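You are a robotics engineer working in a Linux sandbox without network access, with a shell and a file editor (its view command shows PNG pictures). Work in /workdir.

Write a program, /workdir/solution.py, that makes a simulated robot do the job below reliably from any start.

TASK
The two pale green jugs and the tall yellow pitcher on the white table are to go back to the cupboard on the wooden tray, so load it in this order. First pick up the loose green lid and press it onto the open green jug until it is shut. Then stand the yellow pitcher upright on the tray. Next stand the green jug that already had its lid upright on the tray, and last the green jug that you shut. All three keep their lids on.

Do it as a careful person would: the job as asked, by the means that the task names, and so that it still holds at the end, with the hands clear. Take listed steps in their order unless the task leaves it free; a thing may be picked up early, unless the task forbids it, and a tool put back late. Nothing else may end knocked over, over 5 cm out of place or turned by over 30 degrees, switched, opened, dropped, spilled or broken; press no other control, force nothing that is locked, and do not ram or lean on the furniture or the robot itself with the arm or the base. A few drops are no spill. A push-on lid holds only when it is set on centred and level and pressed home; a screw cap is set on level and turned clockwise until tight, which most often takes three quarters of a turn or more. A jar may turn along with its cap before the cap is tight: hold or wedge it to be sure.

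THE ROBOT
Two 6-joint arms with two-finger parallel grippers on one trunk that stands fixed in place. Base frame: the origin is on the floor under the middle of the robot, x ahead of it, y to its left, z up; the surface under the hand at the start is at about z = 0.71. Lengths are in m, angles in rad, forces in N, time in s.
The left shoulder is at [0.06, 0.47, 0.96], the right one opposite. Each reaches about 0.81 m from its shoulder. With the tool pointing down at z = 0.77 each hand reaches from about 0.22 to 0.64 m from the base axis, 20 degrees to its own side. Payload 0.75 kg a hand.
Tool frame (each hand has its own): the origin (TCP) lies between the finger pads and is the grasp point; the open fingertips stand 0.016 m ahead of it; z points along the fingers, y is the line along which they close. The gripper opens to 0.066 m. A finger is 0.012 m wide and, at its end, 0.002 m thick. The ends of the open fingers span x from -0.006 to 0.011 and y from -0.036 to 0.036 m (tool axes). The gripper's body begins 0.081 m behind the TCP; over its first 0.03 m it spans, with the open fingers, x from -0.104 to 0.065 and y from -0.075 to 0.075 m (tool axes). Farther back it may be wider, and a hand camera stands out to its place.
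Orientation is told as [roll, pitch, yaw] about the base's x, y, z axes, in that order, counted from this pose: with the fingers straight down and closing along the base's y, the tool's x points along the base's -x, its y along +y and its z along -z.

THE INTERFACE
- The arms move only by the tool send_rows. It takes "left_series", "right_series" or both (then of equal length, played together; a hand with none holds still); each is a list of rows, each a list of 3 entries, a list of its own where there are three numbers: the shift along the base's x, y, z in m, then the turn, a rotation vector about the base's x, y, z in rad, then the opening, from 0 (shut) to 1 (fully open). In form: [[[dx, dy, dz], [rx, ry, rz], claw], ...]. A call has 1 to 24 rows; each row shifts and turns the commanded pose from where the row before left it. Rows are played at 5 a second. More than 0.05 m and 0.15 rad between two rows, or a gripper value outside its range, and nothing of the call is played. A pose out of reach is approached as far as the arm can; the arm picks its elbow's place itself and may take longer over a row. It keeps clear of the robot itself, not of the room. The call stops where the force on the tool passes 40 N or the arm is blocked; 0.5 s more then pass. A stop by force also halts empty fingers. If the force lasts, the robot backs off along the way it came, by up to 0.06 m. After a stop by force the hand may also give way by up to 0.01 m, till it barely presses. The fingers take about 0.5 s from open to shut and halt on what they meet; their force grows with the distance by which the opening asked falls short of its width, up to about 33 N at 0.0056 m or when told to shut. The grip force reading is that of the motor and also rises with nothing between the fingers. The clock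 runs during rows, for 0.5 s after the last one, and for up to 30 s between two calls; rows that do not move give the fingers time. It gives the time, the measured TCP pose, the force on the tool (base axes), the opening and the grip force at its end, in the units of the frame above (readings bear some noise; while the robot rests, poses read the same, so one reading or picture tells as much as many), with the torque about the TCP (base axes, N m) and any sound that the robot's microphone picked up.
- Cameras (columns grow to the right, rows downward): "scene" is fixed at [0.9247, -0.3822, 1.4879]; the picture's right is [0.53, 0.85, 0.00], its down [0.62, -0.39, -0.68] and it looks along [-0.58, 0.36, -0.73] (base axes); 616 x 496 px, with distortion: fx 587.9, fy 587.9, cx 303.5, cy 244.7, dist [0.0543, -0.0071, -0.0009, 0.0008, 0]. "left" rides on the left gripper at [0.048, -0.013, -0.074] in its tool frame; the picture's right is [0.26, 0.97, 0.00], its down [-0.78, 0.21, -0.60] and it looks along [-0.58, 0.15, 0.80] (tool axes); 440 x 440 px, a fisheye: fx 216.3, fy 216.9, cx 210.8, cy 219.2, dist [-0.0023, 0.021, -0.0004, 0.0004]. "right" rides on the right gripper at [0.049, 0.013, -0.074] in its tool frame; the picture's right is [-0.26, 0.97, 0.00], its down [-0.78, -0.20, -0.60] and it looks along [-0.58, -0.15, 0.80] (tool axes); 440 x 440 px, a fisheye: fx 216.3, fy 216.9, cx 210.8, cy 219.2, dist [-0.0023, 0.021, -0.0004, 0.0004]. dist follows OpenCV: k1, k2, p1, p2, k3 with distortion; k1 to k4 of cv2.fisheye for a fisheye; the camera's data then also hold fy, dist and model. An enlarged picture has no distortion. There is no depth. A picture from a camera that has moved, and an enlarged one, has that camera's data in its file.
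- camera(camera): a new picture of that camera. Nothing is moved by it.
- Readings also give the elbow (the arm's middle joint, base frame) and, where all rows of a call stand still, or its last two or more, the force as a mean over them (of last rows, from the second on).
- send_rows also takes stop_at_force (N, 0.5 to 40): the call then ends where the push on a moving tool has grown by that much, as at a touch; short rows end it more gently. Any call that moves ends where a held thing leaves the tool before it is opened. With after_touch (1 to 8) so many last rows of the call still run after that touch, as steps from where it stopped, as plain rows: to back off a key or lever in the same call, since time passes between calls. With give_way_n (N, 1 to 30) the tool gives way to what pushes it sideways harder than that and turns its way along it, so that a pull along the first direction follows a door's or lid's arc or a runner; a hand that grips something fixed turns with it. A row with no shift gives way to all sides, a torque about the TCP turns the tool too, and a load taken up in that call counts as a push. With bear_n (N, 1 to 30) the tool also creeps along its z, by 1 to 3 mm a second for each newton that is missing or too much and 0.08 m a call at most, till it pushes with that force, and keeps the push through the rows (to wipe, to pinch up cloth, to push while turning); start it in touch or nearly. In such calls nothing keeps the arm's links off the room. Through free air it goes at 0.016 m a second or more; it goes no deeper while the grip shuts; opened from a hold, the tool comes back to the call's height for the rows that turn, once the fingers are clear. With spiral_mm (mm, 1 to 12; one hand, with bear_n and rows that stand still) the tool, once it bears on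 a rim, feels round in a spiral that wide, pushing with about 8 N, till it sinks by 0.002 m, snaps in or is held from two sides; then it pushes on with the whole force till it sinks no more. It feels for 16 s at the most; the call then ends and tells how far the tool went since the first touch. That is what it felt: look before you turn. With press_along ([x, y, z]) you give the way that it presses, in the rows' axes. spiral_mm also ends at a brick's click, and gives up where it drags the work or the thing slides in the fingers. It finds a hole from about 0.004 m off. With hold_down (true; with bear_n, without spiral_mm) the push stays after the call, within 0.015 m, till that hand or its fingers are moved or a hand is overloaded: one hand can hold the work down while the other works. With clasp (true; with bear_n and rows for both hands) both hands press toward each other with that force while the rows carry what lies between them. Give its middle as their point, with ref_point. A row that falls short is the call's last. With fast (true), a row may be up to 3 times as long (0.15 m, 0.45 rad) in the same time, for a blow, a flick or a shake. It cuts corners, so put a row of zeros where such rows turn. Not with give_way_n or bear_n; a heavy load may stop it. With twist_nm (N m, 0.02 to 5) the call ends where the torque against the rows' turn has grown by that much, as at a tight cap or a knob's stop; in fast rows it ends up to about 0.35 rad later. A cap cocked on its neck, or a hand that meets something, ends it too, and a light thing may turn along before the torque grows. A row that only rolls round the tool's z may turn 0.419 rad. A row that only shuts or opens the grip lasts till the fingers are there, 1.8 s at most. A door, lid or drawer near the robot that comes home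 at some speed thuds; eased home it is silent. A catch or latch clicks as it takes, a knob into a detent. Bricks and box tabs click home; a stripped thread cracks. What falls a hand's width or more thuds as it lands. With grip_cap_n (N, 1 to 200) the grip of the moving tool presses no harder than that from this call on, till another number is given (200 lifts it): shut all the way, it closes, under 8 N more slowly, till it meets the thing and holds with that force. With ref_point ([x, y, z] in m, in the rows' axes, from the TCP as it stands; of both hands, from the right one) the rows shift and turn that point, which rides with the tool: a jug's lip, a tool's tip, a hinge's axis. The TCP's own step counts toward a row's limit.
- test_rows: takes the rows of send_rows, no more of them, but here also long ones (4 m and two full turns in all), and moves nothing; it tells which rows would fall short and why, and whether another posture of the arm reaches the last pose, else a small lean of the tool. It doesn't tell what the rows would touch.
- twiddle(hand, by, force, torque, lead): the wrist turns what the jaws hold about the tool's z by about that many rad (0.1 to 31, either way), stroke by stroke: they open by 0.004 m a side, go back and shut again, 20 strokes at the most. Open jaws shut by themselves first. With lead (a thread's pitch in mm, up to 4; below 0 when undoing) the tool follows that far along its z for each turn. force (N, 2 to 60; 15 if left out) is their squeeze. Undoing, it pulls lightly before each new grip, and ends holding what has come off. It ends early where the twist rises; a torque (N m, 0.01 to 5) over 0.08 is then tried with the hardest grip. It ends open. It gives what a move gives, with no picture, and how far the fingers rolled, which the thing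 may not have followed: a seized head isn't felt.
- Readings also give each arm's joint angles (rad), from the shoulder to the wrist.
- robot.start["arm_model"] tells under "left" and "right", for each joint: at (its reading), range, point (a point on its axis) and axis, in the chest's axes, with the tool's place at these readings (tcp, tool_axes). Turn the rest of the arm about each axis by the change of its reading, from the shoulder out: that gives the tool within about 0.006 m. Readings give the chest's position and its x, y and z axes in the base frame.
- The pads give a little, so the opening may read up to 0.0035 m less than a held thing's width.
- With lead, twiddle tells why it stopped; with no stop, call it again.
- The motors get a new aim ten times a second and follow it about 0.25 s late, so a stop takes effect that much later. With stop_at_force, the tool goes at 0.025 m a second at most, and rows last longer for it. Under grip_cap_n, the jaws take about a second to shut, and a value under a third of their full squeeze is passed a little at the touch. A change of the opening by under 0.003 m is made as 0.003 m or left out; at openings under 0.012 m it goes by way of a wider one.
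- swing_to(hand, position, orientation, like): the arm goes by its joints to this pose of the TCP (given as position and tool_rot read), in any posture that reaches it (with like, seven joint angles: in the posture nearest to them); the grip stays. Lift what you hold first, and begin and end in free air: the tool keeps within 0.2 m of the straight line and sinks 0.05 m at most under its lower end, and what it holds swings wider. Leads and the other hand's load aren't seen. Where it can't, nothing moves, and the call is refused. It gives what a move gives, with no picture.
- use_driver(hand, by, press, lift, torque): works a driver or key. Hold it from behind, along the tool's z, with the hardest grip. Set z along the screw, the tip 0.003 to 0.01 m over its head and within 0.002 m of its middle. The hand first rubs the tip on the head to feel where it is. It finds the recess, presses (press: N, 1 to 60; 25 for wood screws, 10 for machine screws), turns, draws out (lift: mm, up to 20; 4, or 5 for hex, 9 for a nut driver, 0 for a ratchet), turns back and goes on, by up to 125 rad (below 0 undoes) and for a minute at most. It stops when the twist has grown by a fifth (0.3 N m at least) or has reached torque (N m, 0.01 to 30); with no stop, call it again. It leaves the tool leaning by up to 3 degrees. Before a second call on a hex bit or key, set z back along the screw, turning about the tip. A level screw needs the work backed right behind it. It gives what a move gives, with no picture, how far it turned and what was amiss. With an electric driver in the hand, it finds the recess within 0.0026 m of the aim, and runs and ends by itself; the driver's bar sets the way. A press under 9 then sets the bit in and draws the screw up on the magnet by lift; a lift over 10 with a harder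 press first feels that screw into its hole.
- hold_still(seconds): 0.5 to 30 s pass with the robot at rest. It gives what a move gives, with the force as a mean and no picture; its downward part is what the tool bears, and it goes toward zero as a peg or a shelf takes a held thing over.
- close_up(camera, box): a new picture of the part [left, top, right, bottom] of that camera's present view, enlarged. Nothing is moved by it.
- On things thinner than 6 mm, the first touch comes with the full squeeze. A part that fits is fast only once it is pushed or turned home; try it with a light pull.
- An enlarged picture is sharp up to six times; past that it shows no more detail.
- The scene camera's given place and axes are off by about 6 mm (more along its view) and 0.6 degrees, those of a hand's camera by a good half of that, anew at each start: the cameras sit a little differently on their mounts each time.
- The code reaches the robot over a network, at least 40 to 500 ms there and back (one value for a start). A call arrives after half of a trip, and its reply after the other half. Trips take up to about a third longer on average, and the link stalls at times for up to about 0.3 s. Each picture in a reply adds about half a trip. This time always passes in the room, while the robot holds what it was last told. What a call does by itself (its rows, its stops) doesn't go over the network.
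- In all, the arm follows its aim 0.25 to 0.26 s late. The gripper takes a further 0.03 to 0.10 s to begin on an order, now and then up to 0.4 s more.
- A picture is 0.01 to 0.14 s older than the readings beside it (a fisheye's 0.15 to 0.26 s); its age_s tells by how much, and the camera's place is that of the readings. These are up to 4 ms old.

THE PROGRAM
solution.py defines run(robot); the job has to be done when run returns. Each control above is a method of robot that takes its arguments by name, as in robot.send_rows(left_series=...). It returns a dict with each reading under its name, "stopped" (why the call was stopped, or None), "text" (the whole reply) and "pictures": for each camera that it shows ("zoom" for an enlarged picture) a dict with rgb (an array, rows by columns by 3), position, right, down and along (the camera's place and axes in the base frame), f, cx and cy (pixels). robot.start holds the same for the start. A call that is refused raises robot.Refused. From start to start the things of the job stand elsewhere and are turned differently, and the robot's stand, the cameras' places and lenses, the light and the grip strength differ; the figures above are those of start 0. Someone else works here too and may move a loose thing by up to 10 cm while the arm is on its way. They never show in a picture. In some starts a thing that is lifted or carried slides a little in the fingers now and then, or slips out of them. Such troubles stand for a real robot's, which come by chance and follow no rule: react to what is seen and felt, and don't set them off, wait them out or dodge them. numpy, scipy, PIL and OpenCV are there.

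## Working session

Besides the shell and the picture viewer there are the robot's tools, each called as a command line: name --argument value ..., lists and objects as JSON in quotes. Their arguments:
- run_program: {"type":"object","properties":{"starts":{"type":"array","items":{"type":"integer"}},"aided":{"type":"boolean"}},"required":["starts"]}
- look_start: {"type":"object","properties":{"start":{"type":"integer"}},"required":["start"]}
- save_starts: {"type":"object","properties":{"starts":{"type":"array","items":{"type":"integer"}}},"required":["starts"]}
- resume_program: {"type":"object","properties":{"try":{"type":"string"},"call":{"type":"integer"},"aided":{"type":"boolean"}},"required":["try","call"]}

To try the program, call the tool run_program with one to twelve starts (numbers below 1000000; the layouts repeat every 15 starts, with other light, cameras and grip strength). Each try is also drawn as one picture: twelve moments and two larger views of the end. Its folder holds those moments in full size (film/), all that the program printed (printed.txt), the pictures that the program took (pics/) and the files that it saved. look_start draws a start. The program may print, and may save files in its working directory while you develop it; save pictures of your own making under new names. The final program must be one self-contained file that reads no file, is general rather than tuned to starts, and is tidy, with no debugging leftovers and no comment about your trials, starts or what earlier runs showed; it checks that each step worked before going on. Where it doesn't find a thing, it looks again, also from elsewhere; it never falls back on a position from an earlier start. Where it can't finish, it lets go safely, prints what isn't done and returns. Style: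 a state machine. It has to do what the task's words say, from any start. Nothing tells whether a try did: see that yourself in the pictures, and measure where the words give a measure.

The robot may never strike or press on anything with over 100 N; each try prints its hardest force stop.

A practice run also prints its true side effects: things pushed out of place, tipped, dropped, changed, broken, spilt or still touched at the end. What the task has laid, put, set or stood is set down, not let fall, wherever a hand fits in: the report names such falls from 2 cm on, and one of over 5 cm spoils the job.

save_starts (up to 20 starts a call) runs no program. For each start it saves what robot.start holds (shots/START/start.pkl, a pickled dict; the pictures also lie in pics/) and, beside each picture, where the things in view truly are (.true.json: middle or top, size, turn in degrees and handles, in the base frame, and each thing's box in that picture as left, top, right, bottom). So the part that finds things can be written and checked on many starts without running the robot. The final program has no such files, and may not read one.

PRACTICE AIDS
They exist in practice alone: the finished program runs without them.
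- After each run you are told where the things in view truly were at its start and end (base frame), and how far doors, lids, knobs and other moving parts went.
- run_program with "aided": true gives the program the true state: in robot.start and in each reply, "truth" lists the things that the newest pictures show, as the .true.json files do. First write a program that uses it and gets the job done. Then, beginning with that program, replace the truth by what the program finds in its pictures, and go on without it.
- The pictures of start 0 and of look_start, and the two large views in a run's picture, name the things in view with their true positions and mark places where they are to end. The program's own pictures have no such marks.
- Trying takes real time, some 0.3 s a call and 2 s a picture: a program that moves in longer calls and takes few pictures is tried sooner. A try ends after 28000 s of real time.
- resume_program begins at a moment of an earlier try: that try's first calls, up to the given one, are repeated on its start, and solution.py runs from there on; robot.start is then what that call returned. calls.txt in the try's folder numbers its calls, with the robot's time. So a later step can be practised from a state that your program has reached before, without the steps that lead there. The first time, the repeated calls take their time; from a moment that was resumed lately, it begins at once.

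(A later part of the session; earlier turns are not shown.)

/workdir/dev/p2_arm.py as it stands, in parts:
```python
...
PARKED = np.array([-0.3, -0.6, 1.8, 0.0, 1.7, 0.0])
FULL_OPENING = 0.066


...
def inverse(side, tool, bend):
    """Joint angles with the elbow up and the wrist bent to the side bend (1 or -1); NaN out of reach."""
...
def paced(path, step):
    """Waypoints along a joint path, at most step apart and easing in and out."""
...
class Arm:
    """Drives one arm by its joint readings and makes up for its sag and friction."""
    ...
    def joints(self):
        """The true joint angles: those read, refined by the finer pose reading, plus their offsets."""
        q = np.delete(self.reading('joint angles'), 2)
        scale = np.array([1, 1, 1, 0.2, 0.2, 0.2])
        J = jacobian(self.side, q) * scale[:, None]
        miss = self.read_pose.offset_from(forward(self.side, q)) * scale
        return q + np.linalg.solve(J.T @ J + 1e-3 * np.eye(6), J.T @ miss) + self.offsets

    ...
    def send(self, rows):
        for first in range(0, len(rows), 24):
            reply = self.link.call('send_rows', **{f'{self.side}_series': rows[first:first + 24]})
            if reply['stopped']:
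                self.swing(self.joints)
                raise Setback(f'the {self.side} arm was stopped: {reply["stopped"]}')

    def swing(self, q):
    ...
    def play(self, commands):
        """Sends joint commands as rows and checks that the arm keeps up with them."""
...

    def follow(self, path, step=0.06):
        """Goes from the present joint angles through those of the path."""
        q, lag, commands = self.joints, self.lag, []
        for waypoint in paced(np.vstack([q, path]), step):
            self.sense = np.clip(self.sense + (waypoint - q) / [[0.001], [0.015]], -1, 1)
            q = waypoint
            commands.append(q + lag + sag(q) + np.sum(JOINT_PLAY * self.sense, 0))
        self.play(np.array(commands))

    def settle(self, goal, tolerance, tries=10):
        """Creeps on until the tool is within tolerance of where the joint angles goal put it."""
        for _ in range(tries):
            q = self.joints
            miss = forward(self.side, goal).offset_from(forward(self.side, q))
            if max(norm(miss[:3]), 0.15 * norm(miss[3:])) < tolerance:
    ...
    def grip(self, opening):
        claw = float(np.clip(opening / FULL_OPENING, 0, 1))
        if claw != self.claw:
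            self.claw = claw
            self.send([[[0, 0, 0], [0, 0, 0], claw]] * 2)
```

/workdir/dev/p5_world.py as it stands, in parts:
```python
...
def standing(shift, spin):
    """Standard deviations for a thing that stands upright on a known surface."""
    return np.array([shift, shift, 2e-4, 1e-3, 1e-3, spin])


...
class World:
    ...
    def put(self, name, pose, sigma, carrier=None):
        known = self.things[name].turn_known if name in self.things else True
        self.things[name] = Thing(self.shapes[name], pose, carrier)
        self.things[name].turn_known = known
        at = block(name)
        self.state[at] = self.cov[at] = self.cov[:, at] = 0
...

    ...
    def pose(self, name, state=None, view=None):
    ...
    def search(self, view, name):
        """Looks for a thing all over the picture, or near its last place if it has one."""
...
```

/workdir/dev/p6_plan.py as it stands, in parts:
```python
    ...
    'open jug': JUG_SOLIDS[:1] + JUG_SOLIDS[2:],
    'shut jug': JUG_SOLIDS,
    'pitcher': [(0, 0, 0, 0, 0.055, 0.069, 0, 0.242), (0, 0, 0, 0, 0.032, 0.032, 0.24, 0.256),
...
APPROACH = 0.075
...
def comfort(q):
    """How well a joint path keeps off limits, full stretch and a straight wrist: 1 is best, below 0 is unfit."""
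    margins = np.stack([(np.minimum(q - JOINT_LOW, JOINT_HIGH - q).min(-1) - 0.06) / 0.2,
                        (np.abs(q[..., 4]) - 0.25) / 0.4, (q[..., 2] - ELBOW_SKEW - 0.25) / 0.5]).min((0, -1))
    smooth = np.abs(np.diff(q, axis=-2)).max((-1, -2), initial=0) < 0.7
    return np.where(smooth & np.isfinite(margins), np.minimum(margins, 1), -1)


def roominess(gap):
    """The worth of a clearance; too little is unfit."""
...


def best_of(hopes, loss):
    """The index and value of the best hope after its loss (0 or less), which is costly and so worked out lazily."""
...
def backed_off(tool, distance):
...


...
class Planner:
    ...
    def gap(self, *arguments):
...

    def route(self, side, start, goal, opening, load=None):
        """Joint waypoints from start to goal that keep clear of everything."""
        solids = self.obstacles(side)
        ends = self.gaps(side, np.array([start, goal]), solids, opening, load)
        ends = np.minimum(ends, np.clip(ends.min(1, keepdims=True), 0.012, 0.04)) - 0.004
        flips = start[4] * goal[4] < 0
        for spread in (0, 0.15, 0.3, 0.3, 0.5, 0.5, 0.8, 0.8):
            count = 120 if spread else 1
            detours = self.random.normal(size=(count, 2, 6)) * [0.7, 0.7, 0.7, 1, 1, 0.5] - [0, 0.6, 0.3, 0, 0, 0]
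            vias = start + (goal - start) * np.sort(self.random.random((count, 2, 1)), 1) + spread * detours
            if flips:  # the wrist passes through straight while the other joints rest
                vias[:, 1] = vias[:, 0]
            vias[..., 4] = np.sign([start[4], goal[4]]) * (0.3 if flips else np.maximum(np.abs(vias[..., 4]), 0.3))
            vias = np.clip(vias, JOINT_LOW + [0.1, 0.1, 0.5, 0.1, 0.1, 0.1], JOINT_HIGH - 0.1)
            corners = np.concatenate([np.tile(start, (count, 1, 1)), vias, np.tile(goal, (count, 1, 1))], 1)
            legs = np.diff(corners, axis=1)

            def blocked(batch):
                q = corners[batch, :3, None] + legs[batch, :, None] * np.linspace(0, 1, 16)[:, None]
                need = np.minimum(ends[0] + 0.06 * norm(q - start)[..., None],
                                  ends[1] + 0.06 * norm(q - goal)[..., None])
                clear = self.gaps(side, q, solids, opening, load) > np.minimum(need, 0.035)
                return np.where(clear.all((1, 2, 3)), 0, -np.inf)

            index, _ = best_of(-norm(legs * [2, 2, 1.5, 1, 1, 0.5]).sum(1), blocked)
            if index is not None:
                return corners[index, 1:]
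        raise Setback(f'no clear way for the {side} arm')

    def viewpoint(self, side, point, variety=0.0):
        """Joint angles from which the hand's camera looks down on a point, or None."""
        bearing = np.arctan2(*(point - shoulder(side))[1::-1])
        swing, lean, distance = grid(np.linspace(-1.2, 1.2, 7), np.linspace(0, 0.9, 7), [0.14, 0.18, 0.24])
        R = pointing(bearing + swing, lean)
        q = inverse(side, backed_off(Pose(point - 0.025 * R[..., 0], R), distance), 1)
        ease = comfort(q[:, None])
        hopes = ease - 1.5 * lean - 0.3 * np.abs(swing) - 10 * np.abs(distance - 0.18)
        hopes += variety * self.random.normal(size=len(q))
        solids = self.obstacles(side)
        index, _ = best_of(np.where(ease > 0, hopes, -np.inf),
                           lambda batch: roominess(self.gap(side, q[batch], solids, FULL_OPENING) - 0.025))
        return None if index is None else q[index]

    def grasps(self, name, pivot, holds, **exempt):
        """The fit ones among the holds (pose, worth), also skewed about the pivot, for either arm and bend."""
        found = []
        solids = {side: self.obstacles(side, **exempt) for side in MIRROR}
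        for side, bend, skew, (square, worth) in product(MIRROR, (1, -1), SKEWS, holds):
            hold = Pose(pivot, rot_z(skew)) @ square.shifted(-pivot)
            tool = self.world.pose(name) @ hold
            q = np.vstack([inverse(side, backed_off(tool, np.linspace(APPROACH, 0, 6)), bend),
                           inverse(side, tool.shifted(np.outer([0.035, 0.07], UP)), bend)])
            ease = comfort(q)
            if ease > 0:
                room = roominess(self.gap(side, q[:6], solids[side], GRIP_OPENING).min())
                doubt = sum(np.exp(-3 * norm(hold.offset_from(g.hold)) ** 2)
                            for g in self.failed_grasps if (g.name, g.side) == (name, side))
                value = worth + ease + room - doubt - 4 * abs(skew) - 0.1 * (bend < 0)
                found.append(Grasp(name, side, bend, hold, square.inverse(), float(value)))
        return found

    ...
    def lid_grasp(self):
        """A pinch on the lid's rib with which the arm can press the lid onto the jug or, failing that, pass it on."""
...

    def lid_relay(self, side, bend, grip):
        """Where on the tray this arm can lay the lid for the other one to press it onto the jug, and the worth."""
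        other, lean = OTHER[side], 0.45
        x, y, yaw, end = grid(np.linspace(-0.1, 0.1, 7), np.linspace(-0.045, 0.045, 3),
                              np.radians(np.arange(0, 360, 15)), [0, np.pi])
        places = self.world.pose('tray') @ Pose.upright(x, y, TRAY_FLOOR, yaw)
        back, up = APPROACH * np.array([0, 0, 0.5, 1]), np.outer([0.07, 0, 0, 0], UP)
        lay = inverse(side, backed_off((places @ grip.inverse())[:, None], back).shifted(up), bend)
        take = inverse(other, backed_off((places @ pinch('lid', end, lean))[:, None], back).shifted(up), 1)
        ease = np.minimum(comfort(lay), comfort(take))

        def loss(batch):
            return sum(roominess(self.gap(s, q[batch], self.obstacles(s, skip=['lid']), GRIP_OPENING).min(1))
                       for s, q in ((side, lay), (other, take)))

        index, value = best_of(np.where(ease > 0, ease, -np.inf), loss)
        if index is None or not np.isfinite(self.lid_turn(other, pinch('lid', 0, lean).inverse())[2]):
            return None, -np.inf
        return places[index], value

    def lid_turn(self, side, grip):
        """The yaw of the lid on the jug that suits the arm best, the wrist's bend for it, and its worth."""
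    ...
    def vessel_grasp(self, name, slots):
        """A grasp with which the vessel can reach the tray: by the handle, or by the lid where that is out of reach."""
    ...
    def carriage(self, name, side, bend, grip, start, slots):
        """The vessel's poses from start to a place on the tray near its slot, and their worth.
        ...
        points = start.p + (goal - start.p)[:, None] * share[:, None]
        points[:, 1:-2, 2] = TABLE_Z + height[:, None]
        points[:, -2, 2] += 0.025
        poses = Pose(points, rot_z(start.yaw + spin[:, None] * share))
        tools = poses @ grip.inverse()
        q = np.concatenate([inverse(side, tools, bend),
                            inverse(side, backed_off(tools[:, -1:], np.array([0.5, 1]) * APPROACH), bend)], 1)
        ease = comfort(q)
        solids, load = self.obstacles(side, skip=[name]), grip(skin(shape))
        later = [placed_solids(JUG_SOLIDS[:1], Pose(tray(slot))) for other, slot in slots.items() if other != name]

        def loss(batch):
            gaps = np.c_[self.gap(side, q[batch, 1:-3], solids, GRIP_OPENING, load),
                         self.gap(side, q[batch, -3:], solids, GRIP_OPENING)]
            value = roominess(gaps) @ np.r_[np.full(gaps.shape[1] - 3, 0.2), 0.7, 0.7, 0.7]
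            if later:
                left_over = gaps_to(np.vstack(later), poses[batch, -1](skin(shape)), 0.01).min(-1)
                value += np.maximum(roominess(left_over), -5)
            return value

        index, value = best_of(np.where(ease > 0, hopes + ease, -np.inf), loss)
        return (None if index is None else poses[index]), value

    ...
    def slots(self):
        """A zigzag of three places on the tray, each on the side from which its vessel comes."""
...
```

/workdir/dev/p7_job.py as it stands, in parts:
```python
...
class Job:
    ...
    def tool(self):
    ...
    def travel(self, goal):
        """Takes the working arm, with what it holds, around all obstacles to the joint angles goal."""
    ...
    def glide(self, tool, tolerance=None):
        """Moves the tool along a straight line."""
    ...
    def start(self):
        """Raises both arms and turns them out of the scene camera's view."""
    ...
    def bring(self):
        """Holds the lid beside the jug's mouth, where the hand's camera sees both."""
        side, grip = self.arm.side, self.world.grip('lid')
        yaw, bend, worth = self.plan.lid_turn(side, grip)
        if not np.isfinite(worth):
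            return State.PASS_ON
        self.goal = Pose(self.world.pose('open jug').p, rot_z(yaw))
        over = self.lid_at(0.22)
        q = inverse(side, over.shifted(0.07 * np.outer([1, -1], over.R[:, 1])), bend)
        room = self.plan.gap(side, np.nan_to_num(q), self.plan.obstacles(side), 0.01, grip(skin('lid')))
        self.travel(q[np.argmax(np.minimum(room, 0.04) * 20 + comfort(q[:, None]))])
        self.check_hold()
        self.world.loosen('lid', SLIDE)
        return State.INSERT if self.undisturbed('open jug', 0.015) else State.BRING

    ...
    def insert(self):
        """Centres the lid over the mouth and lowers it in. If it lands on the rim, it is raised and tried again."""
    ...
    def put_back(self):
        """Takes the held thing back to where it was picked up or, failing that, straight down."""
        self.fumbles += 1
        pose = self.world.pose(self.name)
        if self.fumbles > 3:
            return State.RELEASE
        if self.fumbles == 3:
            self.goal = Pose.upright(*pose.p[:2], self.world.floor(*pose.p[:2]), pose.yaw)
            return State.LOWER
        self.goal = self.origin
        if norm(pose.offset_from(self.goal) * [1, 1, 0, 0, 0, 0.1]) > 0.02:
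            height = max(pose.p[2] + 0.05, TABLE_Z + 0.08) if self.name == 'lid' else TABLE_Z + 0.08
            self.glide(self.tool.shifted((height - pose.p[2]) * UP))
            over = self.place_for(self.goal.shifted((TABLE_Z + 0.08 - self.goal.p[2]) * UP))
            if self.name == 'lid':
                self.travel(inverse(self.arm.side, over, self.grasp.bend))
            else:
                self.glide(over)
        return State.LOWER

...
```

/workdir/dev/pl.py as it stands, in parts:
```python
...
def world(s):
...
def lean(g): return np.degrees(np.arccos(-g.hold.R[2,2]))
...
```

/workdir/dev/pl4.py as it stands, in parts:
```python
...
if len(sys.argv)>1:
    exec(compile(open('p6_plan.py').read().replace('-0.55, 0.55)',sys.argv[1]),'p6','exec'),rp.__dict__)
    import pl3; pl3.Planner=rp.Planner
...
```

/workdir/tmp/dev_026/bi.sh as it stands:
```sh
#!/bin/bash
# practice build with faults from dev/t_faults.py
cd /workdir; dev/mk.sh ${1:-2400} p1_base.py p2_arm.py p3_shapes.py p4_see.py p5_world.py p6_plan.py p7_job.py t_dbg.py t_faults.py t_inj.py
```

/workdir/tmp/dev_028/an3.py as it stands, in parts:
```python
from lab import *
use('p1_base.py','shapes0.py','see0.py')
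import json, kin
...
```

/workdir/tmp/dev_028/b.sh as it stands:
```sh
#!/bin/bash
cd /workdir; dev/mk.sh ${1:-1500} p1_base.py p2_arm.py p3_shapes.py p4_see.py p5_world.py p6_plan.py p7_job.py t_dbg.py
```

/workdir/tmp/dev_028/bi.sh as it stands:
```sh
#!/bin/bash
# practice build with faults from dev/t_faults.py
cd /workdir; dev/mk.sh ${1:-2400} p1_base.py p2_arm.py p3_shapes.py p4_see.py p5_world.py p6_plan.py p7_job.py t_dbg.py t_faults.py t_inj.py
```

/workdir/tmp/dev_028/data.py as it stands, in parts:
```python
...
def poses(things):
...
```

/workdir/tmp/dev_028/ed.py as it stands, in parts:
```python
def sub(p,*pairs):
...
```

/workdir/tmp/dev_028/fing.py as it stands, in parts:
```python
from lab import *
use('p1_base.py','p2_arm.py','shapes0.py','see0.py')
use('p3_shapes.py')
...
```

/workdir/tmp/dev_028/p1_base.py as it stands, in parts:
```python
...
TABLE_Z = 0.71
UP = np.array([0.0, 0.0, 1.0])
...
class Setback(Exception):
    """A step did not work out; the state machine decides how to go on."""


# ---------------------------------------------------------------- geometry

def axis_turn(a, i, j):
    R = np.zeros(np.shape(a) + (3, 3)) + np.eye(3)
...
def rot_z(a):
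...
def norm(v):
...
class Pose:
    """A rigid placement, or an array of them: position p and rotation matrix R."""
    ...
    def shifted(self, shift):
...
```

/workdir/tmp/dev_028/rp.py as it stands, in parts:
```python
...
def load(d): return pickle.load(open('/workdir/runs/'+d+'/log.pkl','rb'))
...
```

```bash
cd /workdir/dev; export OMP_NUM_THREADS=1; cat > fs.py <<'E'
from rp import *
S,T=load(sys.argv[1])
for i,t in enumerate(T):
    if t['stopped']:
        for u in T[max(i-3,0):i+3]: print(u['n'],u['state'],round(u['t'],1),u['side'],np.round(u['tool'],3),np.round(u['q'],2),np.round(u['cmd']-u['q'],2),u['f'],u['heard'],'STOP' if u['stopped'] else '')
        print()
E
python3 fs.py 031_start3017; python3 fs.py 031_start3002; sed -n '/INJECT/,/RELEASE/p' ../runs/031_start3002/log.txt | cut -c1-170
```

```text
94 take 130.8 right [ 0.473 -0.016  0.776] [ 0.76  1.13  0.66  0.25  1.24 -1.21] [ 0.01 -0.   -0.01 -0.02  0.02  0.03] [-2.9, -2.6, 4.3] None 
95 take 132.0 right [ 0.473 -0.015  0.776] [ 0.76  1.13  0.66  0.25  1.24 -1.21] [ 0.01 -0.01 -0.01 -0.02  0.02  0.02] [-10.2, -10.3, 4.2] None 
96 lift 134.1 right [ 0.47  -0.017  0.828] [ 0.76  1.06  0.61  0.24  1.37 -1.18] [ 0.01 -0.05 -0.02 -0.03  0.02  0.03] [-4.0, -4.5, -8.7] None 
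100 bring 137.2 right [ 0.471 -0.     0.866] [ 0.79  0.99  0.64  0.19  1.31 -1.14] [ 0.17 -0.62  0.64 -0.37 -0.2   0.93] [-21.8, -21.7, -3.0] None STOP
101 bring 138.1 right [ 0.472 -0.001  0.866] [ 0.79  0.99  0.64  0.19  1.32 -1.15] [ 0.01 -0.02 -0.02 -0.02  0.02  0.02] [-7.8, -8.6, -3.7] None 
105 lower 141.8 right [ 0.472 -0.017  0.81 ] [ 0.75  1.04  0.73  0.28  1.25 -1.24] [ 0.    0.   -0.02 -0.02  0.03  0.02] [-15.0, -13.3, 1.8] None 

41 lift 74.6 left [ 0.537 -0.007  0.829] [ 0.7   0.9   1.12  0.67  0.47 -0.91] [ 0.02 -0.04 -0.03 -0.04  0.03 -0.01] [13.5, -12.1, -9.6] None 
45 bring 81.7 left [ 0.375 -0.176  1.001] [ 1.1   0.94  0.46  0.07  0.93 -0.09] [ 0.02  0.01 -0.04 -0.03  0.03 -0.02] [-13.1, 27.4, -6.7] None 
46 bring 82.6 left [ 0.372 -0.179  0.996] [ 1.11  0.96  0.45  0.06  0.93 -0.08] [ 0.02  0.01 -0.04 -0.03  0.03 -0.01] [2.0, -2.9, 4.3] None 
50 bring 88.5 left [ 0.358 -0.181  0.988] [ 1.13  0.92  0.53  0.07  0.89 -0.09] [ 0.07 -0.3   0.46  0.12 -0.19 -0.2 ] [-14.2, 29.5, -7.0] None STOP
51 bring 89.5 left [ 0.358 -0.18   0.991] [ 1.13  0.92  0.52  0.07  0.91 -0.1 ] [ 0.01 -0.02 -0.01 -0.02  0.02 -0.02] [-8.1, 15.5, -5.9] None 
55 lower 94.3 left [ 0.358 -0.18   0.945] [ 1.13  0.92  0.68  0.07  0.76 -0.1 ] [ 0.    0.11  0.19  0.08 -0.32 -0.13] [-10.0, 22.9, -6.6] None STOP

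46 bring 82.6 left [ 0.372 -0.179  0.996] [ 1.11  0.96  0.45  0.06  0.93 -0.08] [ 0.02  0.01 -0.04 -0.03  0.03 -0.01] [2.0, -2.9, 4.3] None 
50 bring 88.5 left [ 0.358 -0.181  0.988] [ 1.13  0.92  0.53  0.07  0.89 -0.09] [ 0.07 -0.3   0.46  0.12 -0.19 -0.2 ] [-14.2, 29.5, -7.0] None STOP
51 bring 89.5 left [ 0.358 -0.18   0.991] [ 1.13  0.92  0.52  0.07  0.91 -0.1 ] [ 0.01 -0.02 -0.01 -0.02  0.02 -0.02] [-8.1, 15.5, -5.9] None 
55 lower 94.3 left [ 0.358 -0.18   0.945] [ 1.13  0.92  0.68  0.07  0.76 -0.1 ] [ 0.    0.11  0.19  0.08 -0.32 -0.13] [-10.0, 22.9, -6.6] None STOP
56 lower 95.2 left [ 0.358 -0.18   0.945] [ 1.13  0.91  0.69  0.07  0.76 -0.1 ] [ 0.01 -0.02 -0.03 -0.02  0.04 -0.02] [10.2, -20.8, 3.9] None 
57 release 96.5 left [ 0.358 -0.179  0.944] [ 1.13  0.91  0.69  0.07  0.76 -0.1 ] [ 0.01 -0.02 -0.03 -0.02  0.03 -0.02] [1.0, -2.9, 0.5] None 

244 survey 491.9 right [ 0.742 -0.509  0.963] [-0.06  0.89  0.6  -0.    1.04 -0.  ] [ 0.01  0.02 -0.06 -0.02  0.04  0.02] [-36.0, 2.8, -7.2] None 
248 survey 499.1 right [ 0.769 -0.504  0.853] [-0.05  0.93  1.04  0.03  0.27 -0.03] [ 0.01  0.01 -0.02 -0.05  0.03  0.05] [7.4, -1.5, 4.0] None 
252 survey 505.7 right [ 0.761 -0.547  0.89 ] [-0.21  1.03  0.62  0.45  0.89 -0.72] [ 0.01 -0.01 -0.01 -0.02  0.02  0.01] [-34.8, 8.8, -1.4] None 
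256 survey 512.2 right [ 0.757 -0.506  0.865] [-0.05  1.03  0.65 -0.01  0.87  0.03] [ 0.17 -0.05 -0.01 -0.5   0.03  0.74] [-0.3, -1.5, 0.8] None STOP
257 survey 513.1 right [ 0.758 -0.505  0.868] [-0.05  1.03  0.63 -0.02  0.89  0.04] [ 0.   -0.02 -0.   -0.01  0.02  0.01] [-30.2, 1.2, -2.9] None 
258 leave 517.9 right [ 0.452 -0.558  1.139] [-0.22 -0.07  1.44  0.    1.41  0.01] [ 0.   -0.02 -0.01 -0.02  0.05  0.01] [14.8, -2.2, 8.0] None 

   INJECT {'kind': 'move', 'state': 'bring', 'step': 'lid', 'things': ['open jug'], 'by': (-0.05, -0.06, 0.3), 'blind': 0, 'done': 1}
BRING lid call 44 t 75 w 0.0092
  o026 scene 2.0s +P(6.1 2.2 0) +L(5.7 1.5 z1.7 t0.2/0.0 -8) +J(3.4 2.7 -0) +T(5.1 4.7 0) +O(4.1 -2.2 -1)
  o027 scene 0.8s +P(5.9 1.8 0) +L(6.9 2.9 z0.1 t1.3/0.0 -9) -J -T +O(4.6 -1.2 -1)
  o028 left 0.4s -P +L(5.2 0.4 z0.8 t0.4/0.0 -7) -J -T -O
BRING lid call 49 t 83 w 0.0092
bring: the left arm was stopped: stopped in row 5 (left hand): the force on the tool passed its limit at 40 N (the readings are from after the stop); the commanded pose i
RECOVER lid call 51 t 90 w 0.0092
PUT_BACK lid call 51 t 90 w 0.0092
put_back: a pose is out of reach
RECOVER lid call 51 t 90 w 0.0092
PUT_BACK lid call 51 t 90 w 0.0092
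put_back: a pose is out of reach
RECOVER lid call 51 t 90 w 0.0092
PUT_BACK lid call 51 t 90 w 0.0092
LOWER lid call 51 t 90 w 0.0092
  o029 scene 0.4s +P(6.0 1.5 0) +L(4.6 0.5 z-0.5 t1.1/1.0 -6) +J(3.7 2.4 -0) +T(5.4 4.8 0) +O(5.6 -0.3 -1)
  o030 scene 0.4s +P(5.9 1.5 0) +L(5.6 1.0 z-1.1 t1.5/1.0 -6) -J -T +O(5.5 -0.3 -1)
  o031 left 0.4s -P +L(5.0 0.8 z-2.4 t1.0/1.0 -5) -J -T -O
lower: the left arm was stopped: stopped in row 10 (left hand): the force on the tool passed its limit at 40 N (the readings are from after the stop); the commanded pose 
RECOVER lid call 56 t 95 w 0.0092
PUT_BACK lid call 56 t 95 w 0.0092
RELEASE lid call 56 t 95 w 0.0092
```

View /workdir/runs/031_start3002/film.png

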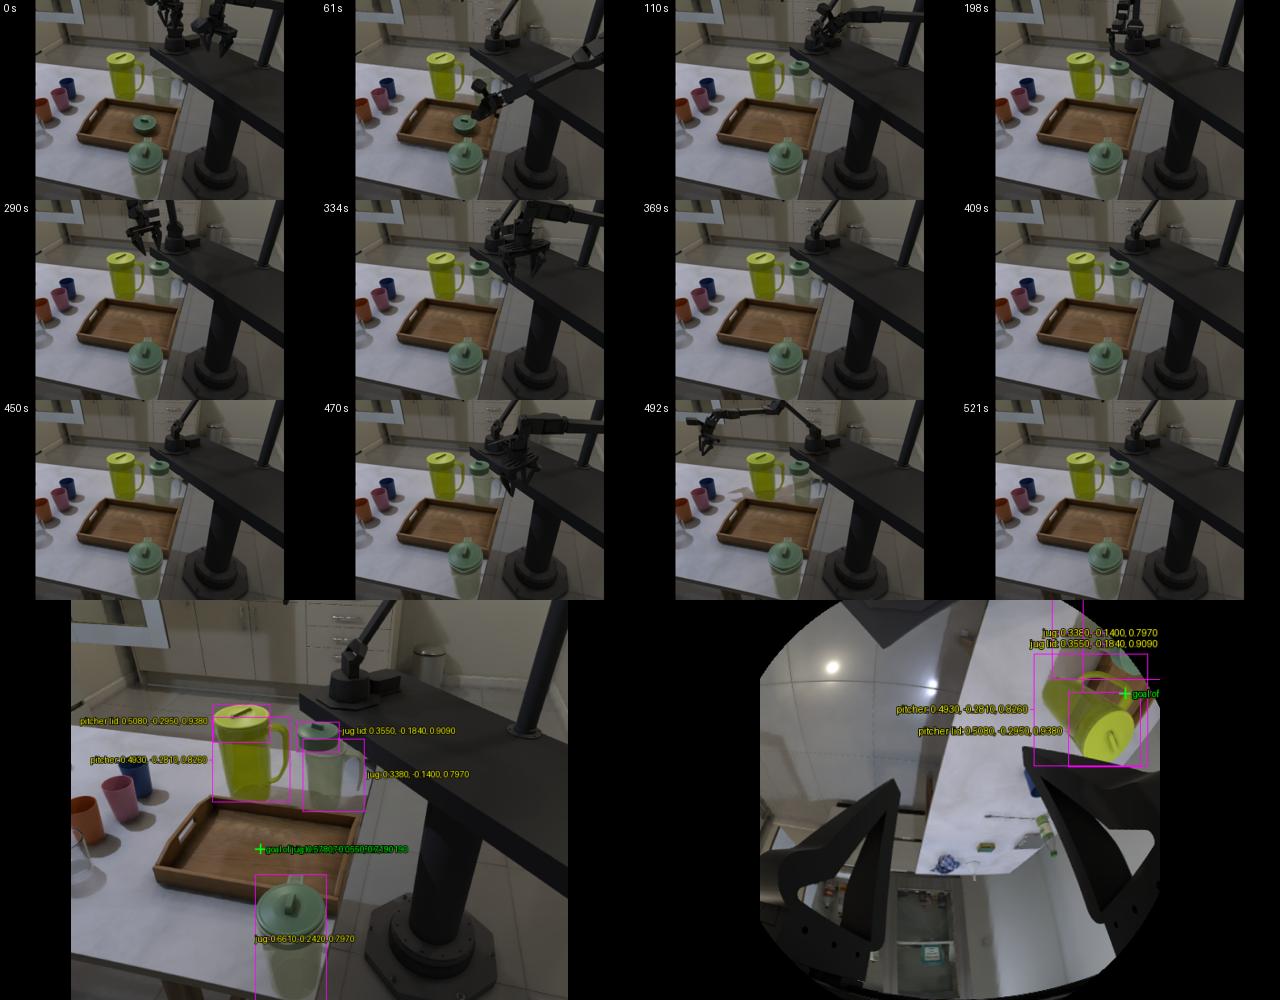

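```bash
cd /workdir/dev; export OMP_NUM_THREADS=1; cat > fs2.py <<'E'
import pickle,glob,os,re,numpy as np,collections
R=[]; M=collections.defaultdict(list)
for d in sorted(glob.glob('/workdir/runs/0[23]*_start*')):
    if not os.path.exists(d+'/log.pkl'): continue
    S,T=pickle.load(open(d+'/log.pkl','rb')); st=int(re.search(r'start(\d+)',d).group(1))
    inj='INJECT' in open(d+'/log.txt').read() or '/031' in d
    for t in T:
        if t['state'] not in('press','lower','insert','regrip'): R.append((t['q'][2],np.linalg.norm(t['f']),abs(t['q'][4]),bool(t['stopped'])))
        if t['stopped'] and 'force' in t['stopped']: print(os.path.basename(d),t['state'],np.round(t['q'],2),t['f'])
    if not inj:
        t=min(T,key=lambda t:t['q'][2]); M[st%15].append('%.2f%s'%(t['q'][2],t['state'][:3]))
R=np.array(R)
for a,b in zip([.4,.5,.6,.7,.8,.9,1,1.2,1.5,2,2.5],[.5,.6,.7,.8,.9,1,1.2,1.5,2,2.5,3.2]):
    m=(R[:,0]>=a)&(R[:,0]<b)
    if m.any(): print('q2 %.1f-%.1f n %d  f median %.0f  90%% %.0f max %.0f'%(a,b,m.sum(),*np.percentile(R[m,1],[50,90,100])))
for l in sorted(M): print(l,' '.join(M[l]))
E
python3 fs2.py
```

```text
031_start3002 bring [ 1.13  0.92  0.53  0.07  0.89 -0.09] [-14.2, 29.5, -7.0]
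031_start3002 lower [ 1.13  0.92  0.68  0.07  0.76 -0.1 ] [-10.0, 22.9, -6.6]
031_start3002 survey [-0.05  1.03  0.65 -0.01  0.87  0.03] [-0.3, -1.5, 0.8]
031_start3017 bring [ 0.79  0.99  0.64  0.19  1.31 -1.14] [-21.8, -21.7, -3.0]
q2 0.4-0.5 n 5  f median 31  90% 32 max 33
q2 0.5-0.6 n 8  f median 22  90% 34 max 34
q2 0.6-0.7 n 45  f median 22  90% 33 max 37
q2 0.7-0.8 n 44  f median 28  90% 33 max 35
q2 0.8-0.9 n 140  f median 26  90% 29 max 31
q2 0.9-1.0 n 265  f median 24  90% 27 max 31
q2 1.0-1.2 n 776  f median 21  90% 25 max 30
q2 1.2-1.5 n 1128  f median 17  90% 22 max 26
q2 1.5-2.0 n 1512  f median 13  90% 17 max 35
q2 2.0-2.5 n 737  f median 10  90% 16 max 20
q2 2.5-3.2 n 217  f median 12  90% 16 max 20
0 0.85rea 0.69stu 0.81rea 0.85rea
1 0.95stu 0.79rea 0.74rea 0.67rea 0.75rea
2 0.48sur 0.88bri 0.86stu
3 0.82car 0.81lif
4 0.86stu
5 0.86stu 0.90stu 0.86stu
6 0.78stu 0.77rea
7 0.63bri 0.74bri 0.60bri 0.67bri
8 1.00stu
9 0.88stu
10 0.87low
11 0.62bri 0.60bri 0.57bri
12 0.88stu
13 0.86stu 0.88stu 0.88stu 0.88stu
14 0.93stu
```

```bash
cd /workdir; export OMP_NUM_THREADS=1; cat > dev/pl5.py <<'E'
from pl import *
def full2(w):
    P=Planner(w); out=[]
    def q2(side,bend,tools): return inverse(side,tools,bend)[...,2].min()
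    def gq(g): t=w.pose(g.name)@g.hold; return min(q2(g.side,g.bend,backed_off(t,np.linspace(0,APPROACH,4))),q2(g.side,g.bend,t.shifted(0.06*UP)))
    g=P.lid_grasp(); y,b,v=P.lid_turn(g.side,g.grip)
    over=Pose(w.pose('open jug').p+0.22*UP,rot_z(y))@g.grip.inverse()
    out.append('lid %s%+d l%.0f s%.0f v%.1f/%.1f q%.2f/%.2f'%(g.side[0],g.bend,lean(g),np.degrees((g.hold@g.grip).yaw),g.value,v,gq(g),q2(g.side,b,over)))
    w.things.pop('lid'); w.things['open jug'].shape='shut jug'; slots=P.slots()
    for n in list(slots):
        g=P.vessel_grasp(n,slots); poses,v=P.carriage(n,g.side,g.bend,g.grip,w.pose(n)@g.hold@g.grip,slots)
        out.append('%s %s%+d %s l%.0f s%.0f v%.1f/%.1f q%.2f/%.2f'%(n[0],g.side[0],g.bend,'RIB' if norm(g.hold.p[:2])<.05 else 'h',lean(g),np.degrees((g.hold@g.grip).yaw),g.value,v,gq(g),q2(g.side,g.bend,poses@g.grip.inverse())))
        w.put(n,poses[-1],standing(.001,.01)); slots.pop(n)
    return ' | '.join(out)
for s in range(15): print(s,full2(world(s)),flush=True)
E
(cd dev; python3 pl5.py > ../tmp/a.txt)
python3 - <<'E'
import sys
sys.path.insert(0,'dev')
from ed import sub
sub('p1_base.py',
('''    """A step did not work out; the state machine decides how to go on."""
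''','''    """A step did not work out; the state machine decides how to go on."""


class Stall(Setback):
    """A stretched arm was stopped by a force reading that its own friction may have caused."""
'''))
sub('p2_arm.py',
("FULL_OPENING = 0.066\n","STRETCHED = 0.8  # below this elbow angle, the joints' friction reads as a large force on the tool\nFULL_OPENING = 0.066\n"),
("""                raise Setback(f'the {self.side} arm was stopped: {reply["stopped"]}')
""","""                stalled = 'force' in reply['stopped'] and self.joints[2] < STRETCHED
                raise (Stall if stalled else Setback)(f'the {self.side} arm was stopped: {reply["stopped"]}')
"""),
('''    def follow(self, path, step=0.06):
        """Goes from the present joint angles through those of the path."""
        q, lag, commands = self.joints, self.lag, []
        for waypoint in paced(np.vstack([q, path]), step):
''','''    def follow(self, path, step=0.06, resumes=3):
        """Goes from the present joint angles through those of the path; after a stall it goes on more slowly."""
        q, lag, commands = self.joints, self.lag, []
        waypoints = paced(np.vstack([q, path]), step)
        for waypoint in waypoints:
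'''),
("""        self.play(np.array(commands))
""","""        try:
            self.play(np.array(commands))
        except Stall:
            if not resumes:
                raise
            self.follow(waypoints[np.argmin(norm(waypoints - self.joints)):], 0.7 * step, resumes - 1)
"""))
sub('p6_plan.py',
("1 is best, below 0 is unfit.","1 is best, -inf is unfit."),
("""    return np.where(smooth & np.isfinite(margins), np.minimum(margins, 1), -1)
""","""    stretch = np.maximum(STRETCHED - q[..., 2].min(-1), 0)
    return np.where(smooth & (margins > 0), np.minimum(margins, 1) - 12 * stretch, -np.inf)
"""),
("JOINT_LOW + [0.1, 0.1, 0.5, 0.1, 0.1, 0.1]","JOINT_LOW + [0.1, 0.1, STRETCHED, 0.1, 0.1, 0.1]"),
("""        ease = comfort(q[:, None])
        hopes = ease - 1.5 * lean""","""        hopes = comfort(q[:, None]) - 1.5 * lean"""),
("""        index, _ = best_of(np.where(ease > 0, hopes, -np.inf),
                           lambda batch: roominess(self.gap(side, q[batch], solids, FULL_OPENING) - 0.025))
""","""        index, _ = best_of(hopes, lambda batch: roominess(self.gap(side, q[batch], solids, FULL_OPENING) - 0.025))
"""),
("            if ease > 0:\n","            if np.isfinite(ease):\n"),
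("""        ease = np.minimum(comfort(lay), comfort(take))

""","""
"""),
("        index, value = best_of(np.where(ease > 0, ease, -np.inf), loss)\n","        index, value = best_of(np.minimum(comfort(lay), comfort(take)), loss)\n"),
("""        ease = comfort(q)
        hopes = ease - 0.5 * np.abs(q[:, 0, 3]) - 0.1 * np.abs(q[:, 0, 5]) - 0.3 * (bend < 0)
        index, value = best_of(np.where(ease > 0, hopes, -np.inf),
                               lambda batch: roominess(self.gap(side, q[batch], solids, 0.02).min(1)))
""","""        hopes = comfort(q) - np.abs(np.nan_to_num(q[:, 0])) @ [0, 0, 0, 0.5, 0, 0.1] - 0.3 * (bend < 0)
        index, value = best_of(hopes, lambda batch: roominess(self.gap(side, q[batch], solids, 0.02).min(1)))
"""),
("""        ease = comfort(q)
        solids, load =""","""        solids, load ="""),
("best_of(np.where(ease > 0, hopes + ease, -np.inf), loss)","best_of(hopes + comfort(q), loss)"))
sub('p7_job.py',
("""        q = inverse(side, over.shifted(0.07 * np.outer([1, -1], over.R[:, 1])), bend)
""","""        q = inverse(side, over.shifted(np.outer([0.07, -0.07, 0], over.R[:, 1])), bend)
"""),
("self.travel(q[np.argmax(np.minimum(room, 0.04) * 20 + comfort(q[:, None]))])","self.travel(q[np.argmax(np.minimum(room, 0.04) * 20 + comfort(q[:, None]) - [0, 0, 3])])"),
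("""            height = max(pose.p[2] + 0.05, TABLE_Z + 0.08) if self.name == 'lid' else TABLE_Z + 0.08
            self.glide(self.tool.shifted((height - pose.p[2]) * UP))
""","""            clear = TABLE_Z + (0.21 if pose.p[2] > TABLE_Z + 0.12 else 0.08)  # of the jug's rim, or of the tray's
            self.glide(self.tool.shifted(max(clear - pose.p[2], 0) * UP))
"""))
E
grep -n "ease" dev/p[1-7]_*.py | grep -v "elease"; awk 'length>120{print FILENAME": "FNR}' dev/p[1-7]_*.py
(cd dev; python3 pl5.py > ../tmp/b.txt); diff tmp/a.txt tmp/b.txt; echo; cat tmp/b.txt
```

```text
dev/p6_plan.py:197:            ease = comfort(q)
dev/p6_plan.py:198:            if np.isfinite(ease):
dev/p6_plan.py:202:                value = worth + ease + room - doubt - 4 * abs(skew) - 0.1 * (bend < 0)
8c8
< 7 lid l+1 l25 s0 v0.7/0.5 q1.16/0.72 | p r-1 h l80 s0 v-1.0/0.1 q2.48/1.46 | l l+1 h l80 s0 v-0.6/0.4 q1.42/1.33 | o l+1 h l70 s11 v-0.7/0.7 q1.59/1.59
---
> 7 lid l+1 l35 s0 v-0.4/0.9 q1.38/1.07 | p r-1 h l80 s0 v-1.0/0.1 q2.48/1.46 | l l+1 h l80 s0 v-0.6/0.4 q1.42/1.33 | o l+1 h l70 s11 v-0.7/0.7 q1.59/1.59
12c12
< 11 lid l+1 l25 s0 v0.7/0.4 q1.16/0.68 | p r-1 h l80 s0 v-1.0/0.1 q2.51/1.50 | l l+1 RIB l45 s0 v-3.8/0.4 q1.15/0.92 | o l+1 h l70 s11 v-0.7/0.7 q1.58/1.58
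---
> 11 lid l+1 l35 s0 v-0.4/1.0 q1.38/1.05 | p r-1 h l80 s0 v-1.0/0.1 q2.51/1.50 | l l+1 RIB l45 s0 v-3.8/0.4 q1.15/0.92 | o l+1 h l70 s11 v-0.7/0.7 q1.58/1.58

0 lid r+1 l15 s0 v0.9/1.0 q0.91/1.79 | p r+1 h l70 s0 v-0.2/-0.1 q1.70/0.89 | l l+1 h l50 s23 v-1.7/0.3 q1.15/1.10 | o r+1 h l80 s0 v-0.0/0.5 q2.44/1.96
1 lid r+1 l15 s0 v1.0/1.0 q1.42/1.83 | p r+1 h l70 s0 v-0.3/-0.2 q1.35/1.07 | l l-1 h l80 s-11 v-0.8/0.3 q2.29/1.32 | o r+1 h l80 s0 v-0.0/0.5 q2.10/1.94
2 lid l+1 l45 s11 v-1.8/0.6 q1.16/0.91 | p r+1 h l80 s0 v-0.2/0.1 q2.46/1.32 | l l-1 h l80 s0 v-0.7/-0.2 q1.70/1.04 | o l+1 h l70 s11 v-0.7/0.7 q1.26/1.26
3 lid r+1 l15 s0 v0.8/1.0 q0.90/1.69 | p r+1 h l70 s0 v-0.2/-0.4 q1.46/1.03 | l l+1 h l80 s0 v-0.0/0.5 q2.15/1.46 | o r+1 h l80 s0 v-0.0/0.5 q2.25/1.83
4 lid r+1 l15 s0 v1.0/1.0 q1.22/1.78 | p r+1 h l70 s0 v-0.3/-0.2 q1.42/1.00 | l l+1 h l70 s0 v-0.3/0.4 q2.57/1.39 | o r+1 h l80 s0 v-0.0/0.5 q2.18/1.91
5 lid r+1 l15 s0 v1.0/1.0 q1.47/1.85 | p r+1 h l70 s0 v-0.2/-0.2 q1.32/1.08 | l l-1 h l80 s0 v-0.7/0.3 q2.29/1.27 | o r+1 h l80 s0 v-0.0/0.5 q2.07/1.95
6 lid r+1 l15 s0 v0.9/1.0 q0.93/1.80 | p r+1 h l70 s0 v-0.2/-0.1 q1.70/0.90 | l l+1 h l80 s0 v-0.0/0.5 q2.44/1.58 | o r+1 h l80 s0 v-0.0/0.5 q2.44/1.96
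7 lid l+1 l35 s0 v-0.4/0.9 q1.38/1.07 | p r-1 h l80 s0 v-1.0/0.1 q2.48/1.46 | l l+1 h l80 s0 v-0.6/0.4 q1.42/1.33 | o l+1 h l70 s11 v-0.7/0.7 q1.59/1.59
8 lid r+1 l15 s0 v1.0/1.0 q1.25/1.79 | p r+1 h l70 s0 v-0.3/-0.2 q1.42/1.01 | l l+1 h l70 s-23 v-0.9/-0.1 q2.61/1.02 | o r+1 h l80 s0 v-0.0/0.5 q2.17/1.91
9 lid r+1 l15 s0 v1.0/1.0 q1.49/1.85 | p r+1 h l70 s0 v-0.3/-0.2 q1.31/1.08 | l l+1 h l70 s11 v-0.3/0.4 q1.83/1.17 | o r+1 h l80 s0 v-0.0/0.5 q2.05/1.95
10 lid r+1 l15 s0 v1.0/1.0 q1.09/1.75 | p r+1 h l70 s0 v-0.2/-0.2 q1.45/0.95 | l l+1 h l35 s-32 v-2.3/0.2 q1.02/0.95 | o r+1 h l80 s0 v-0.0/0.5 q2.22/1.88
11 lid l+1 l35 s0 v-0.4/1.0 q1.38/1.05 | p r-1 h l80 s0 v-1.0/0.1 q2.51/1.50 | l l+1 RIB l45 s0 v-3.8/0.4 q1.15/0.92 | o l+1 h l70 s11 v-0.7/0.7 q1.58/1.58
12 lid r+1 l15 s0 v1.0/1.0 q1.24/1.79 | p r+1 h l70 s0 v-0.3/-0.2 q1.42/1.01 | l r+1 h l70 s11 v-0.8/-0.2 q1.21/1.21 | o r+1 h l80 s0 v-0.0/0.5 q2.17/1.91
13 lid r+1 l15 s0 v1.0/1.0 q1.07/1.74 | p r+1 h l70 s0 v-0.3/-0.2 q1.45/0.94 | l l+1 h l70 s11 v-0.3/0.5 q1.95/1.20 | o r+1 h l80 s0 v-0.0/0.5 q2.22/1.87
14 lid r+1 l15 s0 v1.0/1.0 q1.09/1.84 | p r+1 h l70 s0 v-0.3/0.0 q1.71/0.97 | l l+1 h l70 s0 v-0.5/0.3 q1.06/1.28 | o r+1 h l80 s0 v-0.0/0.5 q2.43/2.01
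```

```bash
cd /workdir; cat >> dev/t_inj.py <<'E'
_comf=comfort
def comfort(q):
    c=_comf(q)
    return c+12*np.nan_to_num(np.maximum(STRETCHED-q[...,2].min(-1),0))*next((x['k'] for x in FAULTS if x['kind']=='stretch'),0)
_fol=Arm.follow
def _fol2(self,path,step=0.06,resumes=3):
    if resumes<3: print('   RESUME',resumes,np.round(self.joints,2),len(path))
    return _fol(self,path,step,resumes)
Arm.follow=_fol2
E
cat > dev/t_faults.py <<'E'
def mv(state,step,things,by,blind=0): return dict(kind='move',state=state,step=step,things=things.split(','),by=by,blind=blind)
def sl(state,step,open_,**k): return dict(kind='slip',state=state,step=step,open=open_,**k)
far=lambda s:dict(kind='far',side=s)
st=lambda k:dict(kind='stretch',k=k)
INJ={
3002:[mv('bring','lid','open jug',(-0.05,-0.06,0.3)),mv('take','pitcher','pitcher',(0.05,-0.04,0.0)),mv('lower','open jug','lidded jug',(-0.04,-0.03,0.0))],
3017:[far('left'),st(1)],3032:[st(1),mv('bring','lid','open jug',(-0.02,-0.04,0.0))],3015:[st(1.5)],3022:[mv('insert','lid','open jug',(0.0,-0.09,0.0))],
}
E
dev/bi.sh
```

```text
built
```

run_program --starts '[3002,3017,3032,3015,3022,3026]' --aided true

```text
start 3002: the program ran to its end; ended at 1412 s after 682 calls; force stops 0; side effects: none; picture: runs/032_start3002/film.png
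truly, at the start (base frame, m): jug middle [0.338, -0.14, 0.797], turned -135.0 degrees; pitcher middle [0.493, -0.281, 0.826], turned -135.0 degrees; tray top [0.578, -0.055, 0.719], turned -45.0 degrees; jug middle [0.661, 0.242, 0.797], turned -34.0 degrees; pitcher lid middle [0.508, -0.295, 0.938], turned -135.0 degrees; jug lid middle [0.536, -0.013, 0.745], turned -135.0 degrees
truly, at the end (base frame, m): jug middle [0.441, 0.003, 0.806], turned -125.0 degrees; pitcher middle [0.605, -0.153, 0.835], turned -93.0 degrees; tray top [0.579, -0.054, 0.719], turned -45.0 degrees; jug middle [0.599, -0.011, 0.806], turned -35.0 degrees
take: something was moved
survey: could not make out the lidded jug
survey: could not make out the lidded jug
survey: could not make out the lidded jug
Not done: stand the jug that had its lid on the tray

start 3017: the program ran to its end; ended at 451 s after 325 calls; force stops 0; side effects: none; picture: runs/032_start3017/film.png
truly, at the start (base frame, m): jug middle [0.338, -0.14, 0.797], turned -135.0 degrees; pitcher middle [0.493, -0.281, 0.826], turned -135.0 degrees; tray top [0.578, -0.055, 0.719], turned -45.0 degrees; jug middle [0.662, 0.242, 0.797], turned -34.0 degrees; pitcher lid middle [0.508, -0.296, 0.938], turned -135.0 degrees; jug lid middle [0.536, -0.013, 0.745], turned -135.0 degrees; jug lid middle [0.672, 0.258, 0.882], turned -34.0 degrees; wooden tray middle [0.578, -0.055, 0.741], turned -45.0 degrees
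truly, at the end (base frame, m): jug middle [0.44, 0.002, 0.806], turned -126.0 degrees; pitcher middle [0.603, -0.156, 0.835], turned -75.0 degrees; tray top [0.578, -0.055, 0.719], turned -45.0 degrees; jug middle [0.597, -0.011, 0.806], turned -34.0 degrees

start 3032: the program ran to its end; ended at 426 s after 278 calls; force stops 0; side effects: none; picture: runs/032_start3032/film.png
truly, at the start (base frame, m): jug middle [0.338, -0.14, 0.797], turned -135.0 degrees; pitcher middle [0.493, -0.281, 0.826], turned -135.0 degrees; tray top [0.578, -0.055, 0.719], turned -45.0 degrees; jug middle [0.661, 0.242, 0.797], turned -34.0 degrees; pitcher lid middle [0.508, -0.295, 0.938], turned -135.0 degrees; jug lid middle [0.536, -0.013, 0.745], turned -135.0 degrees; jug lid middle [0.672, 0.258, 0.882], turned -34.0 degrees; wooden tray middle [0.578, -0.055, 0.741], turned -45.0 degrees
truly, at the end (base frame, m): jug middle [0.44, -0.001, 0.806], turned -123.0 degrees; pitcher middle [0.601, -0.158, 0.835], turned -75.0 degrees; tray top [0.578, -0.055, 0.719], turned -45.0 degrees; jug middle [0.597, -0.008, 0.806], turned -32.0 degrees

start 3015: the program ran to its end; ended at 343 s after 245 calls; force stops 0; side effects: none; picture: runs/032_start3015/film.png
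truly, at the start (base frame, m): jug middle [0.381, -0.235, 0.797], turned -90.0 degrees; pitcher middle [0.589, -0.225, 0.826], turned -90.0 degrees; tray top [0.49, -0.005, 0.719], turned 0.0 degrees; jug middle [0.349, 0.243, 0.797], turned 164.0 degrees; jug lid middle [0.344, 0.224, 0.882], turned 164.0 degrees; jug lid middle [0.43, -0.005, 0.745], turned -90.0 degrees; wooden tray middle [0.49, -0.005, 0.741], turned 0.0 degrees; pitcher lid middle [0.61, -0.225, 0.938], turned -90.0 degrees
truly, at the end (base frame, m): jug middle [0.356, -0.075, 0.806], turned -57.0 degrees; pitcher middle [0.592, -0.054, 0.835], turned -63.0 degrees; tray top [0.49, -0.005, 0.719], turned 0.0 degrees; jug middle [0.483, 0.063, 0.806], turned -142.0 degrees

start 3022: the program ran to its end; ended at 440 s after 303 calls; force stops 0; side effects: none; picture: runs/032_start3022/film.png
truly, at the start (base frame, m): jug middle [0.302, -0.095, 0.797], turned -135.0 degrees; pitcher middle [0.456, -0.235, 0.826], turned -135.0 degrees; tray top [0.542, -0.01, 0.719], turned -45.0 degrees; jug middle [0.611, 0.333, 0.797], turned 129.0 degrees; pitcher lid middle [0.471, -0.25, 0.938], turned -135.0 degrees; jug lid middle [0.596, 0.32, 0.882], turned 129.0 degrees; jug lid middle [0.499, 0.033, 0.745], turned -135.0 degrees; wooden tray middle [0.542, -0.01, 0.741], turned -45.0 degrees
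truly, at the end (base frame, m): jug middle [0.405, 0.045, 0.806], turned -127.0 degrees; pitcher middle [0.566, -0.11, 0.835], turned -75.0 degrees; tray top [0.542, -0.01, 0.719], turned -45.0 degrees; jug middle [0.583, 0.061, 0.806], turned 129.0 degrees
insert: a pose is out of reach

start 3026: the program ran to its end; ended at 451 s after 259 calls; force stops 0; side effects: none; picture: runs/032_start3026/film.png
truly, at the start (base frame, m): jug middle [0.296, -0.101, 0.797], turned -135.0 degrees; pitcher middle [0.45, -0.241, 0.826], turned -135.0 degrees; tray top [0.536, -0.016, 0.719], turned -45.0 degrees; jug middle [0.692, 0.332, 0.797], turned 111.0 degrees; pitcher lid middle [0.465, -0.256, 0.938], turned -135.0 degrees; jug lid middle [0.494, 0.027, 0.745], turned -135.0 degrees; wooden tray middle [0.536, -0.016, 0.741], turned -45.0 degrees
truly, at the end (base frame, m): jug middle [0.399, 0.041, 0.806], turned -124.0 degrees; pitcher middle [0.564, -0.119, 0.835], turned -75.0 degrees; tray top [0.536, -0.016, 0.719], turned -45.0 degrees; jug middle [0.586, 0.043, 0.806], turned 89.0 degrees
```

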